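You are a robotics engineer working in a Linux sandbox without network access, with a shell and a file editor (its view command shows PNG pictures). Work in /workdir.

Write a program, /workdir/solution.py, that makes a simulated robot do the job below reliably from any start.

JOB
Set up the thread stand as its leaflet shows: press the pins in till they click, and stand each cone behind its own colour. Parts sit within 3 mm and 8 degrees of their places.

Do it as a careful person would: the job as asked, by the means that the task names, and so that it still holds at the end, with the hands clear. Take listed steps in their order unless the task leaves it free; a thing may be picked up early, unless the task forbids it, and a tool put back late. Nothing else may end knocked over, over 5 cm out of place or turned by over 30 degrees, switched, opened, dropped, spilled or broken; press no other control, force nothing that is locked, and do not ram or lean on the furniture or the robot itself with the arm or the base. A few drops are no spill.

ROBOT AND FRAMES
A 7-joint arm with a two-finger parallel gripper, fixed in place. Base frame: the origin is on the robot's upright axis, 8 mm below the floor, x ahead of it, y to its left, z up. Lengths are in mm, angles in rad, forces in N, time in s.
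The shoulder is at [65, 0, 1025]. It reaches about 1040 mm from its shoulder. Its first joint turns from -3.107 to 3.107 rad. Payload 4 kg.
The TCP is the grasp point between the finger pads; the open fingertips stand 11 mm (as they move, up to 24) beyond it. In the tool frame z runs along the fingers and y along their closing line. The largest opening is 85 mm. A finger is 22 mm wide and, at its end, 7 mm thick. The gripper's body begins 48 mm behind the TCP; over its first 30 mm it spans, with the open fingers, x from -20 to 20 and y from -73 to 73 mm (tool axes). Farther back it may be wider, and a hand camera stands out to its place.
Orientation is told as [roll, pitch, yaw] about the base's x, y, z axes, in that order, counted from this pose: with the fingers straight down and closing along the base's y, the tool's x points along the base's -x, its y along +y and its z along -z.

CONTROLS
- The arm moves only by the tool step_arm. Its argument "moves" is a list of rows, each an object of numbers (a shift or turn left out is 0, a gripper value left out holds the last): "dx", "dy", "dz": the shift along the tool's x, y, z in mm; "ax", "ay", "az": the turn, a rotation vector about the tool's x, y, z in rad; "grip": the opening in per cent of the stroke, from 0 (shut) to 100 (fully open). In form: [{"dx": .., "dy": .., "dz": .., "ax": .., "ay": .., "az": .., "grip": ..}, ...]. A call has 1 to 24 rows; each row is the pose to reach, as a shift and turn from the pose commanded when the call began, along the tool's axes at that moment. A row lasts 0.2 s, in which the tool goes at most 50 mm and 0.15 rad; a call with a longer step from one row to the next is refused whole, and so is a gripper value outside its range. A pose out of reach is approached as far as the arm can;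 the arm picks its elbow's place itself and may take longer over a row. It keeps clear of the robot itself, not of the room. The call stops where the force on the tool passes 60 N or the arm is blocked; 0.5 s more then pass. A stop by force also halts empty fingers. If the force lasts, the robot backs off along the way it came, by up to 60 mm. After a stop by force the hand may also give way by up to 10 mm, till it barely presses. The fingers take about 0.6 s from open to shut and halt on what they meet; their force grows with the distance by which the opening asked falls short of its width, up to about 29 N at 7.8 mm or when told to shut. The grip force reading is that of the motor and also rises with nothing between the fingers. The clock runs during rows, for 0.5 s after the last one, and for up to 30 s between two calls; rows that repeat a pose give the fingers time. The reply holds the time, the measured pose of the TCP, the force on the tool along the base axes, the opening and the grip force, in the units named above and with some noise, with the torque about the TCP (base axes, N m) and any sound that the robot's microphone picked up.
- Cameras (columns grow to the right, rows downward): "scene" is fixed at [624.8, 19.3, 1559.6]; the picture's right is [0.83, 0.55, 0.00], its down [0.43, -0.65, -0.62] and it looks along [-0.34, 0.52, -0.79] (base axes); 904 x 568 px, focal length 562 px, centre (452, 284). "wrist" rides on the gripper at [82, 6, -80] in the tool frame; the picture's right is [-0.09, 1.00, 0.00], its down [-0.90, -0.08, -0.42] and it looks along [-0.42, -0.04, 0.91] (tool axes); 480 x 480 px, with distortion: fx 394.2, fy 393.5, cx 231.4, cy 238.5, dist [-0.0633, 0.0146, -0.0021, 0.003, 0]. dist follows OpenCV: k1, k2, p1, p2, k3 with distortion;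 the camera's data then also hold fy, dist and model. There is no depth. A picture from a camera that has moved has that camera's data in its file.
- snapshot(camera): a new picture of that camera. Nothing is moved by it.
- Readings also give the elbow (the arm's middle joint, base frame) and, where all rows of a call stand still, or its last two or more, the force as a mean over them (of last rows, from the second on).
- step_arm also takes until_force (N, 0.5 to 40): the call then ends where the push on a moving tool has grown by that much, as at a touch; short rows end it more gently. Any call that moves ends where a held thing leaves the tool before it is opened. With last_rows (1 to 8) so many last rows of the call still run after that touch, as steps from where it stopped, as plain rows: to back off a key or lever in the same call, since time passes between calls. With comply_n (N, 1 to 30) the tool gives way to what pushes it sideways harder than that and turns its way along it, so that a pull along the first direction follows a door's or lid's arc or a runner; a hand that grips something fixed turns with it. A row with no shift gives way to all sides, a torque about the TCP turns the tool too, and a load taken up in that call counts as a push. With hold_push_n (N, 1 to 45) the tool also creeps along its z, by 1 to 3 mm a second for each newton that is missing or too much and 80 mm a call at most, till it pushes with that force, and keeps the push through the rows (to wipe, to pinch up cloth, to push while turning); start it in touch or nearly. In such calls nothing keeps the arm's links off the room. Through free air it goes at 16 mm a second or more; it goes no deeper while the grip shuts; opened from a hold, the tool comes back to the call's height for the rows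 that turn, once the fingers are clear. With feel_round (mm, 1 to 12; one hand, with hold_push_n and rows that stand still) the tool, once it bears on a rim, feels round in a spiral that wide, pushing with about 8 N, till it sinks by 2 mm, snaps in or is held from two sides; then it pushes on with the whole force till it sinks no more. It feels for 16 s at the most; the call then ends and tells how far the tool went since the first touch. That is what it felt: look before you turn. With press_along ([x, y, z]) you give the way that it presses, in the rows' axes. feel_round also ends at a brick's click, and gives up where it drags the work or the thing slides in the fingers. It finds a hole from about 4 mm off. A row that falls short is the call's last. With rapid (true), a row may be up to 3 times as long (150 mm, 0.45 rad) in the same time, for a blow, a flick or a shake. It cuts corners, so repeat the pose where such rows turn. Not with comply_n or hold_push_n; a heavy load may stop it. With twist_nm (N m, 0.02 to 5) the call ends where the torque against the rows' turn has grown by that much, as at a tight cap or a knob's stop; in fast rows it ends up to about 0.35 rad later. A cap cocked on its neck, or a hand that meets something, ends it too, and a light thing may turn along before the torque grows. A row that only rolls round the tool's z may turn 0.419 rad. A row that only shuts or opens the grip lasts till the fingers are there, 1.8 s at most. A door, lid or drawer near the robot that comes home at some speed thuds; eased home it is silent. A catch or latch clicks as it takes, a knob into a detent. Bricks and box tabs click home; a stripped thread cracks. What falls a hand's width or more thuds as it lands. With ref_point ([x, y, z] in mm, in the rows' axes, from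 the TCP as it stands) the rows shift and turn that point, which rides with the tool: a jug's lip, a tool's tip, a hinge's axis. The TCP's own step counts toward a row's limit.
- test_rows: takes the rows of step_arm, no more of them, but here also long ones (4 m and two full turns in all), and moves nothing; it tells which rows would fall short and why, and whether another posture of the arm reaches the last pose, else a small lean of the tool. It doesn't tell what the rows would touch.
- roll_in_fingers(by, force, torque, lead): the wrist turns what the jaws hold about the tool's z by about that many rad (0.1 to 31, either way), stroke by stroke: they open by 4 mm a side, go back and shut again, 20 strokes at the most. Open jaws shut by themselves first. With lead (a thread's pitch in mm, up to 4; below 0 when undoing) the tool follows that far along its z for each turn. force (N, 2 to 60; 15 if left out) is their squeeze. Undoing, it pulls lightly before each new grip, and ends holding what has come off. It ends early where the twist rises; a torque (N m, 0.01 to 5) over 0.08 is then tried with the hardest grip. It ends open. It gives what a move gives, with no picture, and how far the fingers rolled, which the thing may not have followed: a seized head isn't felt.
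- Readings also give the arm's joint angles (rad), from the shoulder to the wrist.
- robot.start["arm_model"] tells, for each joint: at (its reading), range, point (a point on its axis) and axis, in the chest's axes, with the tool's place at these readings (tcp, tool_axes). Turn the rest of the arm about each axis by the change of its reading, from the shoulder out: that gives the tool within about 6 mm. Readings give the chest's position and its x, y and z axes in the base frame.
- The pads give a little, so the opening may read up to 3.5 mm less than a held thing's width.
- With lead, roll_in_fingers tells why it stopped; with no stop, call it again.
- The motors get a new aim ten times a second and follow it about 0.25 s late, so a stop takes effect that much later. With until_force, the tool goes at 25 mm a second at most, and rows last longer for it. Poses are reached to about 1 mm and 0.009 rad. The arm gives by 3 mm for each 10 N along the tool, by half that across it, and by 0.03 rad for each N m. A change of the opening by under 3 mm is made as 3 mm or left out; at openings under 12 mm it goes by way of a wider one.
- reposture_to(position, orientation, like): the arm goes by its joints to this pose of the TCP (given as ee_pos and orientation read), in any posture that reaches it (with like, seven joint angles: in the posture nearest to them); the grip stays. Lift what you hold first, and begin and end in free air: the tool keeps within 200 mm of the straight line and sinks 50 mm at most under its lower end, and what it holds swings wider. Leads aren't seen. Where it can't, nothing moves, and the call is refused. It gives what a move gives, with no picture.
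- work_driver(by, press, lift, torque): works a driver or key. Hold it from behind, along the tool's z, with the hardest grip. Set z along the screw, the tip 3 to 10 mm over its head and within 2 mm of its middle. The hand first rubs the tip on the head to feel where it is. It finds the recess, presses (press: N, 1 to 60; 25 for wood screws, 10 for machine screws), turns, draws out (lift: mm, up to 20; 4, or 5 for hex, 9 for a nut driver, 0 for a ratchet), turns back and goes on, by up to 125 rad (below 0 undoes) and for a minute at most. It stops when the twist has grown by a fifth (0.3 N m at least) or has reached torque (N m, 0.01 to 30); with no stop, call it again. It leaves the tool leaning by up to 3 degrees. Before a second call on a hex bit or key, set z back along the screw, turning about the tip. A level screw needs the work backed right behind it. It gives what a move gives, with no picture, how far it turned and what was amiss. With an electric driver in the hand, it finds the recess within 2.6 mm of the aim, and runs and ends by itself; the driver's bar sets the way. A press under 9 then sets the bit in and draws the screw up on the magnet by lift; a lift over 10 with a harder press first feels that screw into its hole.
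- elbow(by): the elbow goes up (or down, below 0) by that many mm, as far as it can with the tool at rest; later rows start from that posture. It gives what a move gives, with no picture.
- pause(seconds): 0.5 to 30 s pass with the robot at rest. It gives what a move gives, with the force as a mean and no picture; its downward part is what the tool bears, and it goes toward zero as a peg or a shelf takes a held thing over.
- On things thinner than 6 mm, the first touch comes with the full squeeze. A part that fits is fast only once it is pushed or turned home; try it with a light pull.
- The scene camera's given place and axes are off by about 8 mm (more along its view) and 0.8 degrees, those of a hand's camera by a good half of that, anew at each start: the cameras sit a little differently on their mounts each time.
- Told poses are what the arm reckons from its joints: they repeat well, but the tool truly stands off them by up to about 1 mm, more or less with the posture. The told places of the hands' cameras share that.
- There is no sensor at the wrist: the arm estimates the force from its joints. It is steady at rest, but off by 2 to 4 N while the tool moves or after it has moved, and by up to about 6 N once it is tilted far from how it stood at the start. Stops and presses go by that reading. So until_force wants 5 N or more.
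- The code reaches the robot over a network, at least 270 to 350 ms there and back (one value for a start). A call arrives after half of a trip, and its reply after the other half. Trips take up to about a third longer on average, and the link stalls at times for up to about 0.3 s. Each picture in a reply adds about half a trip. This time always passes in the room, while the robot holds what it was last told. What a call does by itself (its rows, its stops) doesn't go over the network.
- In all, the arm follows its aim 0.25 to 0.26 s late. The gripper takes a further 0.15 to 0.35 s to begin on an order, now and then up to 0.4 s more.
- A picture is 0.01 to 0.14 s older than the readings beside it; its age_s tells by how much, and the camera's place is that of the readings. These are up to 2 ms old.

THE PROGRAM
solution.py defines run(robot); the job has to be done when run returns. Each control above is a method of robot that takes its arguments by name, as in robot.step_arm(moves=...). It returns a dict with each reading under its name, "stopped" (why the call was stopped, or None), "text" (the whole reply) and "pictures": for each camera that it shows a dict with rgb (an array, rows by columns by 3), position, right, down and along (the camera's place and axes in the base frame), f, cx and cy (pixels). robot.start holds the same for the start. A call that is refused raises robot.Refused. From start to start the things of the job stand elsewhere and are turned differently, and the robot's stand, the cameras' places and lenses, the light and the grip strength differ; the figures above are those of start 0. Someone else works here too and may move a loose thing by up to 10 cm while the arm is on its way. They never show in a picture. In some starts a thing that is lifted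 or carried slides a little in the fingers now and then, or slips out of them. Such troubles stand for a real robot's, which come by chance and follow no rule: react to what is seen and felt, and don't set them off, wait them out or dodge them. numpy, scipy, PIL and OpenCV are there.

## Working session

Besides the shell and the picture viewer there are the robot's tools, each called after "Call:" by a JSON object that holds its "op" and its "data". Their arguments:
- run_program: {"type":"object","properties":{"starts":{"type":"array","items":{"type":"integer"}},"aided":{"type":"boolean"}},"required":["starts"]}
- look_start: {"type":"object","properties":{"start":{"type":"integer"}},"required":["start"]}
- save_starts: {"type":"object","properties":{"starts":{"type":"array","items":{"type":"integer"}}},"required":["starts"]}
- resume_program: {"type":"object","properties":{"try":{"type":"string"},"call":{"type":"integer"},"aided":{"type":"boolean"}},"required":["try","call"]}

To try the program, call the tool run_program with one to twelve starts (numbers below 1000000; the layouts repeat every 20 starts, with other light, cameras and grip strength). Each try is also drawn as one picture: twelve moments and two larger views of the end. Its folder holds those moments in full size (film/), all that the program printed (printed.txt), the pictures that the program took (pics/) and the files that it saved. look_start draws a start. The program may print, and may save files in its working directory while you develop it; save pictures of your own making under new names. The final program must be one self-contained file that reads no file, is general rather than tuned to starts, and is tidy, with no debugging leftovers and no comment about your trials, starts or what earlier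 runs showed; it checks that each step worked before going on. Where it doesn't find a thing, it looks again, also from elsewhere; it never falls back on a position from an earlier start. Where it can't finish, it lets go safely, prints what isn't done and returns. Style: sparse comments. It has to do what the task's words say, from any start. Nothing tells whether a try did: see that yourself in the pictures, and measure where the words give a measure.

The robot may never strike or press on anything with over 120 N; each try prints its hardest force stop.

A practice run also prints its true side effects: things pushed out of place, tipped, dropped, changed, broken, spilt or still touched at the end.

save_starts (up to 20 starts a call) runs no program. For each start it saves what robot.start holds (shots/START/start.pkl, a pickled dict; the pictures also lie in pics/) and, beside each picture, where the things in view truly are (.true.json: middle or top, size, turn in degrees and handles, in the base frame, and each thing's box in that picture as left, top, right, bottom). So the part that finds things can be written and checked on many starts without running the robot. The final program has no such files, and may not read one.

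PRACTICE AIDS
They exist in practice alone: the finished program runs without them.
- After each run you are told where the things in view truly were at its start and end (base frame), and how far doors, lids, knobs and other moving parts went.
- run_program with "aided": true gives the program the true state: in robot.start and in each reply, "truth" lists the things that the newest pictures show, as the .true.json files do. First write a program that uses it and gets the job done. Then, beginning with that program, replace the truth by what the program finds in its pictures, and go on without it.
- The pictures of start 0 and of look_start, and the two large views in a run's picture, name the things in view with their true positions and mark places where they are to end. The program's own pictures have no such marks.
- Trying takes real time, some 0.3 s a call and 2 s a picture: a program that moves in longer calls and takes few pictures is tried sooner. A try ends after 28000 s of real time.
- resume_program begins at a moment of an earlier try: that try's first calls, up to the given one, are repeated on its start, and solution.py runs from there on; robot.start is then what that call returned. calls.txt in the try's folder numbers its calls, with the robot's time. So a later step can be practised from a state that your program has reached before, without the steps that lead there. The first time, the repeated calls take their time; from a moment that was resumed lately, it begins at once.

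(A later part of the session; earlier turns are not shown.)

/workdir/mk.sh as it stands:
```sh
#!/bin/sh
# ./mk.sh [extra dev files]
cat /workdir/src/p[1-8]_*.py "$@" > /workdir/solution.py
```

```bash
cd /workdir && cat src/p5_arm.py src/p6_eyes.py
```

```text
RISES = (0, 30, 60, 100, 140, 190, 240)


class Trouble(Exception):
    """A step did not go as planned."""


def attitude(roll, pitch, yaw):
    return Rotation.from_euler("xyz", [roll, pitch, yaw]).as_matrix() @ DOWN


def raised(pose, by):
    return pose[0] + Z * by, pose[1]


def backed(pose, by):
    """The pose drawn back as steeply as the plane of the pads allows."""
    y = pose[1][:, 1]
    return pose[0] + by * unit(Z - y[2] * y), pose[1]


class Arm:
    """Moves the tool to poses (position, axes) in the base frame, clear of the bench's things."""

    UPPER, FORE, HAND = 421, 314, 310

    def __init__(self, robot, bench):
        self.robot, self.bench = robot, bench
        self.reading = start = robot.start
        self.shoulder = np.add(start["chest position"], start["arm_model"]["point"][1])
        self.pose = p, R = self.measured
        camera = View(start["pictures"]["wrist"])
        self.mount = R.T @ (camera.eye - p), R.T @ camera.R
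        self.fix = np.zeros(6)
        self.clicked = False

    @property
    def measured(self):
        return np.array(self.reading["ee_pos"], float), attitude(*self.reading["orientation"])

    @property
    def opening(self):
        return self.reading["opening"]

    @property
    def held(self):
        return self.bench.held

    def snap(self):
        picture = self.robot.snapshot(camera="wrist")["pictures"]["wrist"]
        return View(picture, self.fix, self.mount, self.opening)

    def wrist(self, pose):
        return pose[0] - self.HAND * pose[1][:, 2] - self.shoulder

    def high_elbow(self, wrist):
        out = unit(wrist)
        along = min((self.UPPER ** 2 - self.FORE ** 2 + wrist @ wrist) / (2 * norm(wrist)), self.UPPER)
        return along * out + np.sqrt(self.UPPER ** 2 - along ** 2) * unit(Z - out[2] * out)

    def strain(self, pose):
        """How near the joints are to their limits: 0 at ease, 1 where the reach ends."""
        wrist, R = self.wrist(pose), pose[1]
        fore = unit(wrist - self.high_elbow(wrist))
        hinge = unit(np.cross(fore, R[:, 2]))
        bend, twist, roll = np.arccos(np.clip(
            [fore @ R[:, 2], hinge @ unit(np.cross(Z, wrist)), -hinge @ R[:, 1]], -1, 1))
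        return max(0, (norm(wrist) - 650) / 72, (340 - norm(wrist)) / 65, (0.6 - bend) / 0.35,
                   (bend - 1.7) / 0.27, (twist - 0.9) / 0.9, (roll - 2.1) / 0.65)

    def within_reach(self, pose):
        wrist = self.wrist(pose)
        return pose[0] + unit(wrist) * (np.clip(norm(wrist), 276, 721) - norm(wrist)), pose[1]

    def lean_and_yaw(self, pose):
        """The tool's lean, and its yaw as the last joint has to count it."""
        lean = swing(-Z, pose[1][:, 2])
        bearing = heading(self.wrist(pose))
        return np.r_[lean, bearing - (bearing - heading(turn(-lean) @ -pose[1][:, 0])) % (2 * np.pi)]

    def between(self, a, b, stride=42.0):
        """Poses from a (left out) to b, with a soft start and end."""
        first, last = self.lean_and_yaw(a), self.lean_and_yaw(b)
        if norm(rotvec(a[1].T @ b[1])) < 0.2 and norm(b[0] - a[0]) < 100:
            last[3] = first[3] + (last[3] - first[3] + np.pi) % (2 * np.pi) - np.pi
        n = int(max(norm(b[0] - a[0]) / stride, norm(last - first) / 0.12)) + 1
        shares = [1.0] if n == 1 else np.r_[np.arange(n) + 0.5, n] / n
        return [(a[0] + t * (b[0] - a[0]), turn(x[:3]) @ attitude(0, 0, x[3]))
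                for t in shares for x in [first + t * (last - first)]]

    def arch(self, start, goal, opening, held):
        """Poses that lead up, across and down to the goal, or None; slow where room is scarce."""
        ends = self.bench.gaps([start, goal], opening, held)
        limit = max(1.1, self.strain(start) + 0.1)
        for (room, stride), rise in itertools.product(((AMPLE - 1, 42), (12, 25), (6, 12)), RISES):
            z = max(start[0][2], goal[0][2]) + rise
            corners = [start, raised(start, z - start[0][2]), raised(goal, z - goal[0][2]), goal]
            path = []
            for a, b, need in zip(corners, corners[1:], (min(TIGHT, ends[0] - 1), room, TIGHT)):
                if need == room or norm(a[0] - b[0]) > 0.01:
                    fine = [self.within_reach(pose) for pose in self.between(a, b, stride / 2)]
                    if max(map(self.strain, fine)) > limit or self.bench.gaps(fine, opening, held).min() < need:
                        break
                    path += [self.within_reach(pose) for pose in self.between(a, b, stride)]
            else:
                return path + [goal]
        return None

    def free(self, pose, opening, held):
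        return self.strain(pose) <= 1 and self.bench.gaps([pose], opening, held)[0] >= TIGHT

    def detours(self, pose):
        p, R = pose
        upright = attitude(0, 0, self.lean_and_yaw(pose)[3])
        return [(p + 30 * Z, upright)] + [(p + turn(Z * k * np.pi / 4) @ [110, 0, 20], R) for k in range(8)]

    def route(self, start, goal, opening, held=None):
        """One arch to the goal, else two by way of a pose near either end, else None."""
        if not self.free(goal, opening, held):
            return None
        path = self.arch(start, goal, opening, held)
        for via in map(self.within_reach, self.detours(start) + self.detours(goal)):
            if not path and self.free(via, opening, held):
                first = self.arch(start, via, opening, held)
                second = first and self.arch(via, goal, opening, held)
                path = second and first + second
        return path

    def step(self, poses, opening=None, **options):
        """One call of step_arm; tells why it stopped early, if it did."""
        p, R = self.pose
        rows = [dict(zip(("dx", "dy", "dz", "ax", "ay", "az"), np.r_[R.T @ (q - p), rotvec(R.T @ Q)].tolist()))
                for q, Q in poses]
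        if opening is not None:
            rows = [dict(row, grip=float(np.clip(opening / 0.85, 0, 100))) for row in rows]
        self.reading = reply = self.robot.step_arm(moves=rows, **options)
        self.clicked |= any(word in str(reply.get("heard")) for word in ("snap", "click"))
        stopped = reply["stopped"] or next((key for key in reply if key.startswith("out of reach")), None)
        self.pose = poses[-1]
        if stopped and "row's line" in stopped:
            way = unit(self.pose[0] - p)
            self.pose = p + way * (way @ (self.measured[0] - p)), self.pose[1]
        elif stopped or "hold_push_n" in options:
            self.pose = self.measured
        if self.held and (self.opening < 4 or "left the tool" in str(stopped)):
            kind, self.bench.held = self.held.kind, None
            raise Trouble(f"the {kind} slipped out of the fingers")
        return stopped

    def follow(self, poses, opening=None):
        for k in range(0, len(poses), 22):
            stopped = self.step(poses[k:k + 22], opening)
            if stopped:
                raise Trouble(f"the arm did not get there ({stopped})")
        # Only a share of the error that is left repeats in the next move.
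        (p, R), (q, Q) = self.pose, self.measured
        self.pose = p + 0.3 * (q - p), turn(0.3 * rotvec(Q @ R.T)) @ R

    def go(self, goal, opening=None):
        self.follow(self.between(self.pose, goal) + [goal], opening)

    def touch(self, goal, force, slow=10):
        """Goes toward the goal, the last mm slowly; tells how far short of it the hand stays."""
        p, R = goal
        back, length = unit(self.pose[0] - p), norm(self.pose[0] - p) + 1e-6
        left = np.r_[np.arange(0, min(slow, length), 1.7), np.arange(slow, length, max(5, length / 17))]
        self.step([(p + back * d, R) for d in left[::-1]], until_force=force)
        return back @ (self.measured[0] - p)

    def grip(self, opening):
        self.step([self.pose] * 3, opening)

    def rise(self, by):
        self.follow([self.within_reach(pose) for pose in self.between(self.pose, backed(self.pose, by), 15)])

    def unwind(self):
        """Turns the last joint away from the end of its range."""
        (p, R), roll = self.pose, self.reading["joint angles"][6]
        if abs(roll) > 2.5:
            self.follow([(p, R @ turn(Z * np.sign(roll) * 0.12 * k)) for k in range(1, 7)])

    def travel(self, goal, opening=None):
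        sag = self.shoulder[2] + self.high_elbow(self.wrist(self.pose))[2] - self.reading["elbow"][2]
        if sag > 25:
            self.reading = self.robot.elbow(by=float(sag - 4))
        path = self.route(self.pose, goal, opening or self.opening, self.held)
        if path is None:
            raise Trouble("no free way for the hand")
        self.follow(path, opening)
        p, R = self.measured
        if norm(p - goal[0]) > 1.5 or norm(rotvec(R.T @ goal[1])) > 0.012:
            self.pose = p, R
            self.go(goal)

    def look(self, target, distance, yaw=None, pitch=0.3, roll=0.0):
        """A picture of the target, taken as nearly in the wished attitude as the arm can."""
        sight = self.mount[0] + distance * self.mount[1] @ unit(np.array([0, -0.1, 1]))
        wish = self.lean_and_yaw(self.pose)[3] if yaw is None else yaw
        choices = []
        for change in itertools.product(np.arange(-3, 4) * 0.2, np.arange(-3, 4) * 0.2, np.arange(-6, 7) * 0.5):
            R = attitude(*np.add(change, [roll, pitch, wish]))
            pose = self.within_reach((target - R @ sight, R))
            shift, strain = norm(pose[0] + R @ sight - target) / distance, self.strain(pose)
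            if strain < 1 and shift < 0.25:
                choices.append((norm(np.multiply(change, [1, 1, 0.5])) + 2 * shift + 0.2 * strain, pose))
        choices.sort(key=lambda choice: choice[0])
        opening = self.opening if self.held else 85
        for pose in itertools.islice((pose for _, pose in choices if self.free(pose, opening, self.held)), 12):
            if self.route(self.pose, pose, self.opening, self.held):
                self.travel(pose)
                if self.opening < 80 and not self.held:
                    self.grip(85)
                view = self.snap()
                if self.held:
                    load = self.held.carried(*view.tool)
                    for planes in load.shape.solids:
                        view.block(planes, load.p, load.R)
                return view
        raise Trouble("no place to look from")


# Where to look (x, y in the board's frame), and the hand's yaw against the board in quarter turns.
OVERVIEW = ((-300, 0, 1), (-140, 30, 1), (20, 0, 1), (170, 40, 1), (300, -40, 1), (410, 40, 1), (370, 70, 2))
CROSSWISE = ((420, -40, 0.2), (250, 60, 0.2), (80, -60, 0.2), (-90, 60, 0.2), (-280, 0, 1.8), (-60, -40, 2), (120, 60, 2))
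OUTSKIRTS = ((540, -60, 1), (500, 200, 1), (280, 240, 1), (40, 240, 1), (-200, 240, 1), (-430, 180, 1), (-500, -60, 1))
NEAR, WIDE = (-500, 540, -210, 260), (-660, 680, -260, 430)
FAINT = 0.27


class Eyes:
    """Finds the things with the hand's camera and keeps the bench up to date."""

    def __init__(self, arm):
        self.arm, self.bench = arm, arm.bench
        self.dots, self.first_views = None, ()

    def sight_plate(self):
        """Looks where the scene camera points, then farther and farther from there."""
        scene = View(self.arm.robot.start["pictures"]["scene"])
        aim = scene.onto(scene.centre, TABLE + 100)[0] - 100 * Z
        fan = [[*(self.arm.shoulder[:2] + r * np.array([np.cos(a), np.sin(a)])), TABLE]
               for r in (450, 650) for a in np.arange(-2.4, 2.5, 0.4)]
        targets = [aim, aim] + sorted(np.array(fan), key=lambda p: norm(p - aim))
        for target, pitch in zip(targets, itertools.cycle((0.3, -0.1))):
            try:
                view = self.arm.look(target, 430, heading(target - self.arm.shoulder) - np.pi / 2, pitch)
            except Trouble:
                continue
            plate = find_plate(view)
            if plate:
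                return view, plate
        raise Trouble("the stand's base was not found")

    def measure_plate(self):
        """Sees the plate from several sides, which also tells how the camera sits on the hand."""
        arm, bench = self.arm, self.bench
        arm.unwind()
        sightings = [self.sight_plate()]
        rough = sightings[0][1]
        bench.unexplored = rough.p[2] + 150
        middle, yaw = rough.at([0, -25, 18]), heading(rough.R[:, 0])
        for distance, spin, pitch, roll in ((300, 0, 0.3, 0.3), (290, 0, 0, -0.2), (290, -1.57, 0.6, 0),
                                            (290, -1.57, 0, 0), (300, -3.14, 0.1, 0), (330, -3.14, 0.4, 0.2),
                                            (330, -2.3, 0.3, 0), (330, -0.8, 0.3, 0)):
            view = arm.look(middle, distance, yaw + spin, pitch, roll)
            plate = find_plate(view)
            if plate:
                sightings.append((view, plate))
            if len(sightings) >= 6:
                arm.fix, bench.plate, misfit = calibrate(sightings)
                if misfit < 0.5:
                    bench.rack = Part("rack", bench.plate.scale, bench.plate.p, bench.plate.R)
                    return [view for view, _ in sightings]
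        raise Trouble("the stand's base could not be measured")

    def sweep(self, places):
        board, views = self.bench.rack, []
        self.bench.unexplored = board.p[2] + 190
        for x, y, quarters in places:
            with contextlib.suppress(Trouble):
                views.append(self.arm.look(board.at([x, y, 0]), 400, heading(board.R[:, 0]) - quarters * np.pi / 2))
        self.bench.unexplored = 0
        if not views:
            raise Trouble("the table cannot be looked over")
        return views

    def enter(self, part, views):
        """Adds the part to the bench if it is missing and the find can be believed."""
        bench = self.bench
        part.colour = colour_of(part, views, bench)
        if bench.missing(part.kind) and part.score > likeness(part) and part.colour is not None:
            if not any(overlaps(part, other) for other in bench.others()):
                bench.parts.append(part)

    def survey(self):
        arm, bench = self.arm, self.bench
        close_views = self.measure_plate()
        views = self.sweep(OVERVIEW)
        arm.fix, bench.plate, _ = calibrate([(view, bench.plate) for view in close_views + views])
        bench.rack = Part("rack", bench.plate.scale, bench.plate.p, bench.plate.R)
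        bench.felt = felt_colour(views, bench)
        bench.backdrop = backdrop(views, bench)
        self.dots = [np.mean([view.colours(dot)[0] for view in close_views + views if view.shows(dot)[0]], 0)
                     for dot in bench.plate.at(DOTS)[:, None]]
        for kind in ("pin", "mast", "cone", "holder", "bar"):
            for part in usual_finds(kind, views, bench, NEAR):
                self.enter(part, views)
        for part in bench.loose():
            part.adopt(max(part, settle(part, views, bench), key=lambda find: find.score))
        if any(map(bench.missing, KIT)):
            self.seek()
        self.first_views = close_views + views

    def inspect(self, find):
        """Views of the find from three sides close by."""
        yaw = heading(find.p - self.arm.shoulder) - np.pi
        distance = 210 + norm(find.skin - find.middle).max()
        views = []
        for spin in (1.4, 0, -1.4):
            with contextlib.suppress(Trouble):
                views.append(self.arm.look(find.middle, distance, yaw + spin, pitch=0.1))
        return views

    def confirm(self, find):
        """Enters the find if it stands a close look; what lies flat has to be new in its place, too."""
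        views = self.inspect(find)
        if find.lying:
            views = [news(view, self.first_views, self.bench) for view in views]
        self.enter(settle(find, views, self.bench, enough=1), views)

    def refresh(self, views):
        """Follows what has shifted a little and forgets what is gone."""
        bench = self.bench
        if not self.check_plate(views):
            x, y, _ = bench.rack.local(bench.plate.p)
            shifts = bench.grid((x - 130, x + 130, y - 130, y + 130), 2).reshape(-1, 3) - bench.plate.p
            steps = np.c_[shifts * [1, 1, 0], 0 * shifts]
            plate = bench.plate.nudged(steps[rate(bench.plate, views, steps, bench.plate.p).argmax()], bench.plate.p)
            bench.move_plate(search(plate, views, [20, 20, 0, 0, 0, 0.25], count=8000))
            self.check_plate(views)
        for part in bench.loose():
            part.adopt(settle(part, views, bench))
            if part.score < likeness(part):
                bench.parts.remove(part)

    def seek(self):
        """Looks over the table, then from other sides and farther out, till every part is found."""
        bench, views, changes = self.bench, [], []
        for places, area in ((OVERVIEW, NEAR), (CROSSWISE, NEAR), (OUTSKIRTS, WIDE)):
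            views += self.sweep(places)
            self.refresh(views)
            bench.backdrop = backdrop([*self.first_views, *views], bench)
            for kind in filter(bench.missing, KIT):
                found = usual_finds(kind, views, bench, area)
                if self.first_views and kind != "bar":
                    changes += [news(view, self.first_views, bench) for view in views[len(changes):]]
                    found += finds(lying_guesses(kind, changes, bench, area), changes, bench)
                seats = [bench.seat(kind, k) for k in range(len(KIT[kind].seats))]
                found += [on_seat(seat, views, bench.others()) for seat in seats]
                for find in sorted(found, key=lambda find: -find.score)[:bench.missing(kind) + 2]:
                    new = not any(overlaps(find, other) for other in bench.others())
                    if bench.missing(kind) and new and find.score > 0.7 * likeness(find):
                        self.confirm(find)
            if not any(map(bench.missing, KIT)):
                return

    def check_plate(self, views, *in_the_way):
        plate, others = self.bench.plate, [*self.bench.parts, *in_the_way]
        seen = search(plate, views, [4, 4, 0, 0, 0, 0.02], others=others)
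        seen = fit(seen, views, [2, 2, 0, 0, 0, 0.005], others=others, prior=plate)
        if seen.score > 0.45:
            self.bench.move_plate(seen)
        return seen.score > 0.45

    def check_loose(self, part):
        """The part as it shows under the open fingers."""
        view, others = self.arm.snap(), self.bench.others(part)
        lean = 0.004 if part.tilt < 0.1 else 0.03
        seen = search(part, [view], [6, 6, 0, 0, 0, 0.1 * part.lying], others=others)
        seen = fit(seen, [view], [3, 3, 0.5, lean, lean, 0.05], others=others, prior=part)
        if seen.score < min(FAINT, 0.7 * likeness(part) + 0.04):
            raise Trouble(f"the {part.kind} is not where it was")
        return along_gleam(seen, [view])

    def check_held(self, view):
        """The held part as it shows; where it has slid in the fingers, that is noted."""
        p, R = view.tool
        part, pivot = self.bench.held.carried(p, R), p + PAD * R[:, 2]
        kept = fit(part, [view], [0.8, 0.5, 0.4, 0.005, 0.015, 0.005], pivot, R)
        askew = search(part, [view], [6, 0, 12, 0, 0.35, 0], pivot, R, count=2500)
        slips = [fit(askew, [view], [1, 0.5, 5, 0.005, 0.08, 0.005], pivot, R, prior=part)]
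        down = unit(R[2, 1] * R[:, 1] - Z)
        for drop in np.arange(3, ((pivot - part.skin) @ down).max() + 4, 3):
            lower = part.posed(part.p + drop * down, part.R)
            slips.append(fit(lower, [view], [0.8, 0.5, 1.5, 0.005, 0.015, 0.005], pivot, R))
        slid = max(slips, key=lambda slip: slip.score)
        moved = norm(view.project(slid.skin) - view.project(part.skin)).max()
        if slid.score < kept.score + 0.04 or moved < 4.5:
            return kept
        self.bench.held = slid.seen_from(p, R)
        return slid

    def check_seated(self, kind, k, views):
        seat = self.bench.seat(kind, k)
        seen = on_seat(seat, views, self.bench.others(self.bench.seated(kind, k)))
        return seen.score > FAINT and sits(seen, seat)
```

```bash
cd /workdir && cat src/p7_plan.py src/p8_job.py; cat dev/log.py dev/log2.py dev/drop.py dev/d1.py
```

```text
Grasp = namedtuple("Grasp", "cost pose width opening")
LEANS = np.radians([0, 8, -8, 15, -15, 22, -22, 30, -30, 42, -42, 55, -55])


def turns(part):
    """The part's axes, in each of the ways that it can be turned about its own z."""
    ways = KIT[part.kind].ways
    level = np.arctan2(part.R[2, 1], part.R[2, 0]) if ways > 4 and part.tilt > 0.1 else 0
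    return [part.R @ turn(Z * (level + 2 * np.pi * k / ways)) for k in range(ways)]


def between_pads(held):
    """The part (tool frame) as the closing fingers square and centre it."""
    axes = [Q[:, 1] for Q in turns(held)] + [held.R[:, 2], -held.R[:, 2]]
    across = max(axes, key=lambda axis: axis[1])
    if KIT[held.kind].ways > 4 and abs(held.R[1, 2]) < 0.7:
        across = unit(Y - held.R[1, 2] * held.R[:, 2])
    held = held.nudged(np.r_[0, 0, 0, swing(across, Y)], PAD * Z)
    return held.posed(held.p - held.middle * Y, held.R)


def holds(part):
    """Ways to take the part: a cost, the closing line and the point between the pads."""
    height = part.shape.height
    spots = [(0, Z * KIT[part.kind].hold)]
    if part.kind == "bar":
        spots += [(8, spots[0][1] + X * x) for x in (-66, 66)]
    elif part.lying:
        spots = [(cost, Z * share * height) for cost, share in ((0, 0.52), (0.2, 0.72), (0.6, 0.3))]
    ways = [(cost, Q[:, 1], part.at(spot)) for cost, spot in spots for Q in turns(part)]
    if part.lying and part.kind in ("pin", "holder"):
        side = unit(np.cross(Z, part.R[:, 2]))
        ways += [(1 + abs(x) / 20, sign * part.R[:, 2], part.middle + x * side) for sign in (1, -1) for x in (0, 8, -8)]
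    return [way for way in ways if abs(way[1][2]) < 0.6]


class Planner:
    """Chooses how to take a part so that the hand has room both there and where it goes."""

    def __init__(self, arm):
        self.arm, self.bench = arm, arm.bench

    def awkwardness(self, pose):
        lean = self.arm.lean_and_yaw(pose)
        return 0.75 * norm(lean[:3]) ** 2 + 0.06 * norm(lean - self.arm.lean_and_yaw(self.arm.pose))

    def effort(self, pose, width, opening, part, rise):
        """How hard it is on joints and room to come down to this pose from that far above."""
        strain = max(self.arm.strain(pose), self.arm.strain(backed(pose, rise)))
        if strain > 0.95:
            return np.inf
        gap = self.bench.gaps([pose], width, ignore=[part])[0]
        if gap > TIGHT:
            column = [backed(pose, h) for h in (0, 12, 25, 40, APPROACH)]
            column += [raised(column[-1], h) for h in (25, 55, 90, 130)]
            gap = min(gap, *self.bench.gaps(column, opening, ignore=[part]))
        return strain ** 2 + 5 * max(0, 1 - gap / 16) ** 3 if gap > TIGHT + 0.5 else np.inf

    def grasps(self, part):
        """Grasps that keep the pads off the floor; a lying rod may be met askew, as the pads square it."""
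        skews = (0, 0.35, -0.35, 0.7, -0.7) if part.lying and part.kind in ("pin", "mast") else (0,)
        for (cost, square_on, point), skew in itertools.product(holds(part), skews):
            skin, y = part.skin - point, turn(Z * skew) @ square_on
            width = 2 * abs(skin[norm(np.cross(skin, square_on)) < 14] @ square_on).max()
            down, span = unit(y[2] * y - Z), (width + 22 * abs(np.sin(skew))) / np.cos(skew)
            for lean, play in itertools.product(LEANS, (15, 8)):
                R = np.array([np.cross(y, down), y, down]).T @ turn(Y * lean)
                p, opening = point - min(PAD, fingertip(width) - 7) * R[:, 2], min(span + play, 85)
                tips = p + np.array([hand_model(round(w))[3][:16] for w in (width, opening)]) @ R.T
                lift = max(0, (1 if part.lying else 2.5) - (tips[..., 2] - self.bench.floor(tips, 3)).min())
                depth = point[2] - lift - tips[0, :, 2].reshape(2, 8).min(1).max()
                if depth > 2.8:
                    pose = p + Z * lift, R
                    extra = self.awkwardness(pose) + 0.5 * (play < 10) + 0.15 * max(0, 7 - depth) + 6 * abs(skew)
                    yield Grasp(cost + extra, pose, width, opening)

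    def best_put(self, held, goal, width, part=None):
        """The cost and the tool's pose for setting what is held on the goal."""
        rise = HOVER + KIT[goal.kind].travel * (not goal.lying)
        poses = [(goal.p - R @ held.p, R) for Q in turns(goal) for R in [Q @ held.R.T]]
        costs = [self.awkwardness(pose) + self.effort(pose, width, min(width + PLAY, 85), part, rise) for pose in poses]
        return min(costs), poses[np.argmin(costs)]

    def best_grasp(self, part, goal, instead_of=None):
        """The easiest grasp that also suits the goal; its cost is infinite where there is none."""
        best, puts, itself = Grasp(np.inf, None, 0, 0), {}, instead_of or part
        for grasp in sorted(self.grasps(part), key=lambda grasp: grasp.cost):
            if grasp.cost >= best.cost:
                break
            met = part.seen_from(*grasp.pose)
            held = between_pads(met)
            alike = tuple(np.r_[held.p, 50 * held.R[:, 2]].round())
            if grasp.cost + puts.get(alike, 0) >= best.cost or hand_distance(met.skin, grasp.opening) < 2:
                continue
            cost = grasp.cost + self.effort(*grasp[1:], itself, APPROACH)
            if cost < best.cost and alike not in puts:
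                puts[alike] = self.best_put(held, goal, grasp.width, itself)[0]
            if cost + puts.get(alike, 0) < best.cost:
                best = grasp._replace(cost=cost + puts[alike])
        return best

    def rests(self, part):
        """Ways to set the part down in the open."""
        spot, spec = self.bench.clearing(part), KIT[part.kind]
        stances = [turn(Z * k * np.pi / 4) @ turn(Y * spec.repose) for k in range(8)]
        if part.kind in ("holder", "cone") or not part.lying:
            stances.append(np.eye(3))
        rests = [part.posed(spot, self.bench.rack.R @ R) for R in stances]
        rests = [self.bench.rested(rest.posed(2 * spot - rest.middle, rest.R)) for rest in rests]
        cloud = KDTree(np.vstack([other.skin for other in self.bench.others(part)]))
        return [rest.posed(rest.p + 2 * Z, rest.R) for rest in rests if cloud.query(rest.skin)[0].min() > 12]

    def plan(self, part, seat):
        """A grasp that leads to the seat, else a grasp and a place from which one will."""
        if part.kind == "pin" and part.lying:
            ends = part, part.turned(part.R[:, 1] * np.pi)
            part.adopt(min(ends, key=lambda pin: self.best_grasp(pin, seat, part).cost))
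        grasp = self.best_grasp(part, seat)
        if grasp.cost < np.inf:
            return grasp, None
        onward = [(self.best_grasp(rest, seat, part).cost, rest) for rest in self.rests(part)]
        for cost, rest in sorted(onward, key=lambda choice: choice[0]):
            grasp = self.best_grasp(part, rest)
            if cost + grasp.cost < np.inf:
                return grasp, rest
        raise Trouble(f"the hand cannot get at the {part.kind}")


HOPS = [r * turn(Z * 2 * np.pi * k / n) @ X for r, n in ((0, 2), (0.9, 5), (1.8, 8)) for k in range(n)]
SUPPORTS = {"holder": "pin", "bar": "mast"}
PATIENCE = 8


class Job:
    def __init__(self, robot):
        self.bench = Bench()
        self.arm = Arm(robot, self.bench)
        self.eyes, self.planner = Eyes(self.arm), Planner(self.arm)

    def empty_seats(self):
        """The seats still to fill, in the leaflet's order; inner cones go before outer ones."""
        return [(kind, k) for kind, spec in KIT.items()
                for k in ((1, 2, 3, 0) if kind == "cone" else range(len(spec.seats))) if not self.bench.seated(kind, k)]

    def cones_by_dot(self):
        cones = [part for part in self.bench.parts if part.kind == "cone"]
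        if self.bench.missing("cone"):
            return {}
        return {k: cones[i] for k, i in pair_colours(self.eyes.dots, [cone.colour for cone in cones])}

    def choose(self):
        """The next part and its seat: first what has fallen on the plate, then what has most room."""
        bench, (kind, k) = self.bench, self.empty_seats()[0]
        pairs = [(part, k) for part in bench.loose() if part.kind == kind]
        if kind == "cone":
            pairs = [(cone, k) for k, cone in self.cones_by_dot().items() if cone.seat is None]
        if not pairs:
            raise Trouble(f"a {kind} is missing")

        def crowding(part):
            return sum(1 / (1 + norm(part.p - other.p)) ** 2 for other in bench.parts if other is not part)

        return min(pairs, key=lambda pair: (not over(PLATE, bench.plate.local(pair[0].skin)).any(),
                                            pair[1] != k, crowding(pair[0])))

    def pick(self, part, seat):
        """Takes the part; gives the place to set it down on if it can't go straight to the seat."""
        arm, bench = self.arm, self.bench
        for _ in range(3):
            grasp, rest = self.planner.plan(part, seat)
            arm.travel(backed(grasp.pose, APPROACH), grasp.opening)
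            seen = self.eyes.check_loose(part)
            shift, Q = norm(seen.middle - part.middle), seen.R @ part.R.T
            pose = seen.p + Q @ (grasp.pose[0] - part.p), Q @ grasp.pose[1]
            part.adopt(seen)
            if shift < 2.5:
                break
        arm.go(backed(pose, APPROACH - 8))
        if arm.touch(pose, 8) > 4:
            raise Trouble(f"the fingers met something on their way to the {part.kind}")
        arm.grip(0)
        if abs(arm.opening - grasp.width) > 1.5 + 0.1 * grasp.width:
            arm.grip(grasp.opening)
            raise Trouble(f"the fingers missed the {part.kind}")
        bench.parts.remove(part)
        bench.held = between_pads(part.seen_from(*arm.measured))
        arm.rise(45)
        return rest

    def release(self):
        self.bench.held = None
        self.arm.grip(self.arm.opening + PLAY)
        self.arm.rise(APPROACH + 15)

    def set_down(self, rests):
        """Puts the held part down in the easiest of these ways."""
        arm = self.arm
        self.eyes.check_held(arm.snap())
        puts = [(*self.planner.best_put(arm.held, rest, arm.opening), rest) for rest in rests]
        cost, pose, rest = min(puts, key=lambda put: put[0], default=(np.inf, None, None))
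        if cost == np.inf:
            rest = arm.held.carried(*arm.pose)
            rest = self.bench.rested(rest.posed(self.bench.clearing(rest) + rest.p - rest.middle, rest.R))
            pose = rest.p - arm.pose[1] @ arm.held.p, arm.pose[1]
        arm.travel(raised(pose, HOVER))
        arm.touch(raised(pose, -8), 6)
        self.bench.parts.append(self.bench.rested(rest))
        self.release()

    def line_up(self, k):
        """Holds the part over its seat and measures both; gives the tool at the mouth and at home."""
        arm, bench = self.arm, self.bench
        kind, travel = arm.held.kind, KIT[arm.held.kind].travel
        for _ in range(3):
            planned = arm.held
            cost, pose = self.planner.best_put(planned, bench.seat(kind, k), arm.opening)
            if cost == np.inf:
                raise Trouble(f"the {kind} cannot be brought to its seat as it is held")
            hover = raised(pose, travel + HOVER)
            if kind in ("mast", "bar") or kind == "holder" and planned.R[0, 2] > 0.2:
                # Straight above it, the part would hide its seat from the camera.
                hover = min([(hover[0] + d * hover[1][:, 1], hover[1]) for d in (22, -22)], key=arm.strain)
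            arm.travel(hover)
            view = arm.snap()
            load = self.eyes.check_held(view)
            held = load.seen_from(*view.tool)
            if norm(held.skin - planned.skin).max() < 5:
                break
        if not self.eyes.check_plate([view], load):
            self.eyes.seek()
            raise Trouble("the stand's base is not where it was")
        seat, support = bench.seat(kind, k), bench.seated(SUPPORTS.get(kind), k)
        mouth = seat.at(Z * travel)
        if support:
            others = bench.others(support) + [load]
            seen = search(support, [view], [0, 0, 0, 0.04, 0.04, 0], support.p, others=others)
            seen = fit(seen, [view], [0.5, 0.5, 0.15, 0.03, 0.03, 0.01], support.p, others=others, prior=support)
            if kind == "bar" and seen.score < FAINT:
                support.seat = None
                raise Trouble("the mast has left its place")
            mouth = seen.top if seen.score > FAINT else support.top
        R = pose[1] @ turn(swing(held.R[:, 2], planned.R[:, 2]))
        return [(foot - R @ held.p, R) for foot in (mouth, seat.p)]

    def come_over(self, entry):
        """Brings the held part down to just above the mouth; tells whether it met nothing."""
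        arm = self.arm
        arm.go(raised(entry, HOVER - 10))
        return arm.touch(raised(entry, 4), 8, slow=0) < 3

    def press_in(self, k):
        arm = self.arm
        entry, _ = self.line_up(k)
        self.come_over(entry)
        arm.step([arm.pose], hold_push_n=30, feel_round=4, press_along=(-arm.pose[1][2]).tolist())
        if not arm.clicked and arm.pose[0][2] > entry[0][2] - 5:
            raise Trouble("the pin did not find its hole")
        self.release()

    def press_home(self, k):
        """Presses a pin that stands in its hole with the shut fingertips."""
        arm, bench = self.arm, self.bench
        seat = bench.seat("pin", k)
        pin = on_seat(seat, [arm.snap()], bench.others())
        if pin.score < FAINT or pin.p[2] > seat.p[2] + 9:
            raise Trouble("the pin is not in its hole")
        bench.parts.append(pin)
        under = Part("pin", pin.scale, Z * (fingertip(0) + norm(pin.top - pin.p)), DOWN)
        _, pose = self.planner.best_put(under, seat, 0, pin)
        arm.travel(raised(pose, 50))
        arm.go(raised(pose, 20), 0)
        arm.touch(pose, 8)
        for force in (25, 36, 45):
            if not arm.clicked:
                arm.step([arm.pose] * 12, hold_push_n=force)
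        proud = arm.pose[0][2] - pose[0][2]
        arm.rise(30)
        arm.grip(30)
        if not arm.clicked and proud > 2:
            raise Trouble("the pin does not click home")
        bench.parts.remove(pin)

    def slide_on(self, k):
        """Tries the mouth at the aim, then round it; a miss shifts things, so it looks anew each time."""
        arm = self.arm
        for offset in HOPS:
            (entry, R), (home, _) = self.line_up(k)
            if self.come_over((entry + offset, R)) and arm.touch((entry + offset - 8 * Z, R), 6) < 3:
                if any(arm.touch((home + offset / 2 - 4 * Z, R), force) < 6.5 for force in (8, 12, 18)):
                    return self.release()
            arm.go(raised(arm.pose, max(10, entry[2] + 15 - arm.pose[0][2])))
        raise Trouble(f"the {arm.held.kind} did not go onto its seat")

    def install(self, part, k):
        bench, seat = self.bench, self.bench.seat(part.kind, k)
        self.arm.clicked = False
        if sits(part, seat):
            bench.parts.remove(part)
        else:
            rest = self.pick(part, seat)
            if rest:
                return self.set_down([rest])
            (self.press_in if part.kind == "pin" else self.slide_on)(k)
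        if part.kind == "pin" and not self.arm.clicked:
            self.press_home(k)
        clicked = part.kind == "pin" and self.arm.clicked
        if not (clicked or self.eyes.check_seated(part.kind, k, [self.arm.snap()])):
            if not self.eyes.check_seated(part.kind, k, self.eyes.inspect(seat)):
                raise Trouble(f"the {part.kind} does not sit in its place")
        part.adopt(seat)
        part.seat = k
        bench.parts.append(part)

    def review(self):
        """Looks at all that still shows of the finished stand."""
        bench = self.bench
        views = self.eyes.sweep(((-60, 0, 1), (60, 0, 1.6)))
        self.eyes.check_plate(views)
        for part in bench.parts:
            if part.kind in ("cone", "bar") and not self.eyes.check_seated(part.kind, part.seat, views):
                part.seat = None
                raise Trouble(f"the {part.kind} has left its place")

    def free_hand(self):
        """Backs off, and puts down whatever is held."""
        arm = self.arm
        arm.rise(APPROACH)
        if arm.held:
            self.set_down(self.planner.rests(arm.held.carried(*arm.pose)))

    def assemble(self):
        self.eyes.survey()
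        tries, unsure = Counter(), False
        while self.empty_seats():
            left = len(self.empty_seats())
            tries[left] += 1
            if tries[left] > PATIENCE:
                raise Trouble("too many tries")
            try:
                if unsure:
                    self.free_hand()
                    self.eyes.seek()
                    unsure = False
                self.install(*self.choose())
                if not self.empty_seats():
                    self.review()
            except Trouble as trouble:
                print(f"Looking again: {trouble}.")
                unsure = True


def run(robot):
    job = Job(robot)
    try:
        job.assemble()
        print("The thread stand is set up.")
    except (Trouble, robot.Refused) as trouble:
        with contextlib.suppress(Trouble, robot.Refused):
            job.free_hand()
        left = Counter(kind for kind, _ in job.empty_seats())
        print(f"Stopped: {trouble}. Not in place: " + ", ".join(f"{n} x {kind}" for kind, n in left.items()) + ".")


import pickle, sys, time, traceback
np.set_printoptions(precision=2, suppress=True, linewidth=170)
_snap = Arm.snap
def snap(self):
    r = self.robot.snapshot(camera="wrist")
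    self.count = getattr(self, "count", -1) + 1
    f = sys._getframe(1)
    while f.f_code.co_name in ("look", "<listcomp>"): f = f.f_back
    self.truth = r.get("truth")
    b = self.bench
    st = lambda p: None if p is None else (p.kind, p.scale, p.p, p.R)
    name = f"v{self.count:03d}_{f.f_code.co_name}"
    pickle.dump((r, self.reading, dict(fix=self.fix, mount=self.mount, pose=self.pose, parts=[st(p) for p in b.others()], held=st(self.held))), open(name + ".pkl", "wb"))
    v = View(r["pictures"]["wrist"], self.fix, self.mount, self.opening)
    v.name = name
    LOG(name)
    return v
Arm.snap = snap
_log = open("log.txt", "w")
def LOG(*a):
    _log.write(" ".join(map(str, a)) + "\n"); _log.flush()
_step = Arm.step
def step(self, poses, opening=None, **o):
    try:
        return _step(self, poses, opening, **o)
    finally:
        r = self.reading
        f = sys._getframe(1); names = []
        while f and len(names) < 3: names.append(f.f_code.co_name); f = f.f_back
        LOG("  ", "<".join(names), len(poses), o or "", f"t{r['time_s']} p{r['ee_pos']} o{r['orientation']} e{self.measured[0] - self.pose[0]} F{r['contact_force']} w{r['opening']}", "j", np.array(r["joint angles"]), (r["stopped"] or "")[:90],
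            {k[:25]: v for k, v in r.items() if k.startswith(("heard", "out of", "the tool went"))} or "")
Arm.step = step
_fit = fit
def fit(part, views, sigma, *a, **k):
    r = _fit(part, views, sigma, *a, **k)
    n = sys._getframe(1).f_code.co_name
    if n not in ("settle", "finds", "<genexpr>"):
        ref = k.get("prior") or part
        LOG("     fit", n, r.kind, "score %.2f" % r.score, "mid", r.middle, "dfoot", r.p - ref.p, "dtop", r.top - ref.top, "tilt %.1f" % np.degrees(r.tilt))
    return r
def truth_near(arm, part):
    T = [t for t in getattr(arm, "truth", None) or [] if part.kind in t["name"].split()[-1]]
    if T:
        t = min(T, key=lambda t: norm(part.middle - t["centre"]))
        return f"{t['centre']} tilt {t['tilt']} yaw {t['yaw']} truth-mine {t['centre'] - part.middle}"
def say(p): return f"{p.kind} {p.middle} s{p.score:.2f} tilt {np.degrees(p.tilt):.0f} axis {p.R[:, 2]}"
def wrap(cls, name, after=None, before=None):
    old = getattr(cls, name)
    def new(self, *a, **k):
        if before: before(self, *a, **k)
        r = old(self, *a, **k)
        if after: after(self, r, *a, **k)
        return r
    setattr(cls, name, new)
_on_seat = on_seat
def on_seat(seat, views, others):
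    r = _on_seat(seat, views, others)
    n = sys._getframe(1).f_code.co_name
    if n != "seek": LOG("     fit", n, r.kind, "score %.2f" % r.score, "dmid", r.middle - seat.middle, "tilt %.1f" % np.degrees(r.tilt))
    return r
_hold = Eyes.check_held
def check_held(self, view):
    h = self.arm.held
    r = _hold(self, view)
    g = r.seen_from(*view.tool)
    LOG("  HOLD", "SLID" * (h is not self.arm.held), h.p, "->", g.p, "axis", h.R[:, 2], "->", g.R[:, 2], truth_near(self.arm, r))
    return r
Eyes.check_held = check_held
wrap(Job, "install", before=lambda s, p, k: LOG("INSTALL", p.kind, k, "cpu %.0f" % time.process_time()))
def _entered(s, r, p, v):
    f = sys._getframe(2)
    if f.f_code.co_name == "confirm": LOG("  INSPECT", say(f.f_locals["find"]), "=>", say(p), "IN" * (p in s.bench.parts), truth_near(s.arm, p))
    elif p in s.bench.parts: LOG("  FOUND", say(p))
wrap(Eyes, "enter", _entered)
wrap(Eyes, "refresh", lambda s, r, v: LOG("  MISSING", [k for k in KIT if s.bench.missing(k)]))
wrap(Planner, "plan", lambda s, r, p, seat: LOG("  PLAN", "cost %.2f w %.1f/%.1f" % (r[0].cost, r[0].width, r[0].opening), "toolz", r[0].pose[1][:, 2], "uv", s.bench.rack.local(p.middle), r[1] and "REST " + say(r[1])))
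_print = print
def print(*a):
    LOG("PRINT", *a)
    if not a[0].startswith("Looking"): _print(*a)
_travel = Arm.travel
_rng = None
def travel(self, goal, opening=None):
    global _rng
    _rng = _rng or np.random.default_rng(int(abs(self.mount[0][0]) * 1e4) + DROP_SEED)
    h = self.held
    if h and sys._getframe(1).f_code.co_name == "line_up" and norm((goal[0] - self.pose[0])[:2]) > 60:
        key = h.kind, sum(p.seat is not None for p in self.bench.parts)
        done = self.__dict__.setdefault("dropped", set())
        if key not in done and (done.add(key) or _rng.random() < DROP.get(h.kind, 0)):
            path = self.route(self.pose, goal, self.opening, h)[:22]
            n = int(_rng.integers(1, len(path) - 2))
            p, R = self.pose
            path = path[:n + 2]
            rows = [dict(zip(("dx", "dy", "dz", "ax", "ay", "az"), np.r_[R.T @ (q - p), rotvec(R.T @ Q)].tolist())) for q, Q in path]
            rows[n]["grip"] = (self.opening + 15) / 0.85
            self.reading = self.robot.step_arm(moves=rows); self.pose = path[-1]; self.bench.held = None
            raise Trouble(f"DROPPED {h.kind} at {self.bench.rack.local(h.carried(*self.pose).p)}")
    return _travel(self, goal, opening)
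Arm.travel = travel
DROP_SEED = 0; DROP = dict(pin=.25, holder=.3, cone=.3, mast=.5, bar=.5)
```

```bash
cd /workdir && ./mk.sh dev/log.py dev/log2.py && OMP_NUM_THREADS=1 python -c "import solution" && rm -f log.txt && cat tmp/st.py tmp/ev.py && df -h /workdir | tail -1 && du -sh runs
```

```text
import sys,re,glob,collections,numpy as np
D=collections.defaultdict(list)
for run in sys.argv[1:]:
  for f in sorted(glob.glob(f'/workdir/runs/{run}/log.txt')):
    t=open(f).read(); n=f.split('/')[-2]
    for a,k,s in re.findall(r'fit (\w+) (\w+) score (\S+)',t): D[a,k].append(float(s))
    B=t.split('INSTALL ')[1:]
    print(n,' '.join(b[0]+str(len(re.findall(r"touch<slide_on.*'until_force': 6",b)) or '')+'S'*b.count('SLID')+'!'*b.count('PRINT')+('?' if b[0]=='p' and 'snap' not in b else '') for b in B))
print('; '.join('%s %s %.2f/%.2f'%(a[:7],k[:4],min(v),np.median(v)) for (a,k),v in sorted(D.items())))
import sys,re
# event view: ev.py run [maxlines] [from]
L=open(f'/workdir/runs/{sys.argv[1]}/log.txt').read().split('\n'); out=[]; v=''; n=-1; seen=set()
for l in L:
    if re.match(r'v\d+_',l): v=l[:4]
    if l.startswith('INSTALL'): n+=1; out.append(f'#{n} '+' '.join(l.split()[1:3])); continue
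    if n<0: continue
    if re.search('PRINT|INSPECT|SLID|REST',l) or ('PLAN' in l and float(l.split()[2])>2.5):
        l=re.sub(r'(-?\d{2,})\.\d*',r'\1',re.sub(r' +',' ',l).replace('[ ','[')).replace('Looking again: ','').replace('PRINT','P')
        if 'INSPECT' in l: l=re.sub(r' axis \[[^\]]*\]','',l); l=re.sub(r' \[\d+, \d+, \d+\]| yaw \S+','',l)
        k=re.sub(r'[\d.\-\s]','',l)+''.join(re.findall(r'\d\d(?=\d)',l)[:2])
        if k in seen and 'DROP' not in l: out[-1]+=' ~'+l.strip()[0]; continue
        seen.add(k); out.append('  '+v+' '+l.strip()[:170])
s=re.sub(r'\n(?=#)',' ','\n'.join(out)).split('\n'); a=int(sys.argv[3]) if len(sys.argv)>3 else 0
print('\n'.join(s[a:a+(int(sys.argv[2]) if len(sys.argv)>2 else 40)]))
/dev/vda        252G  5.4G   76G   7% /
3.6G	runs
```

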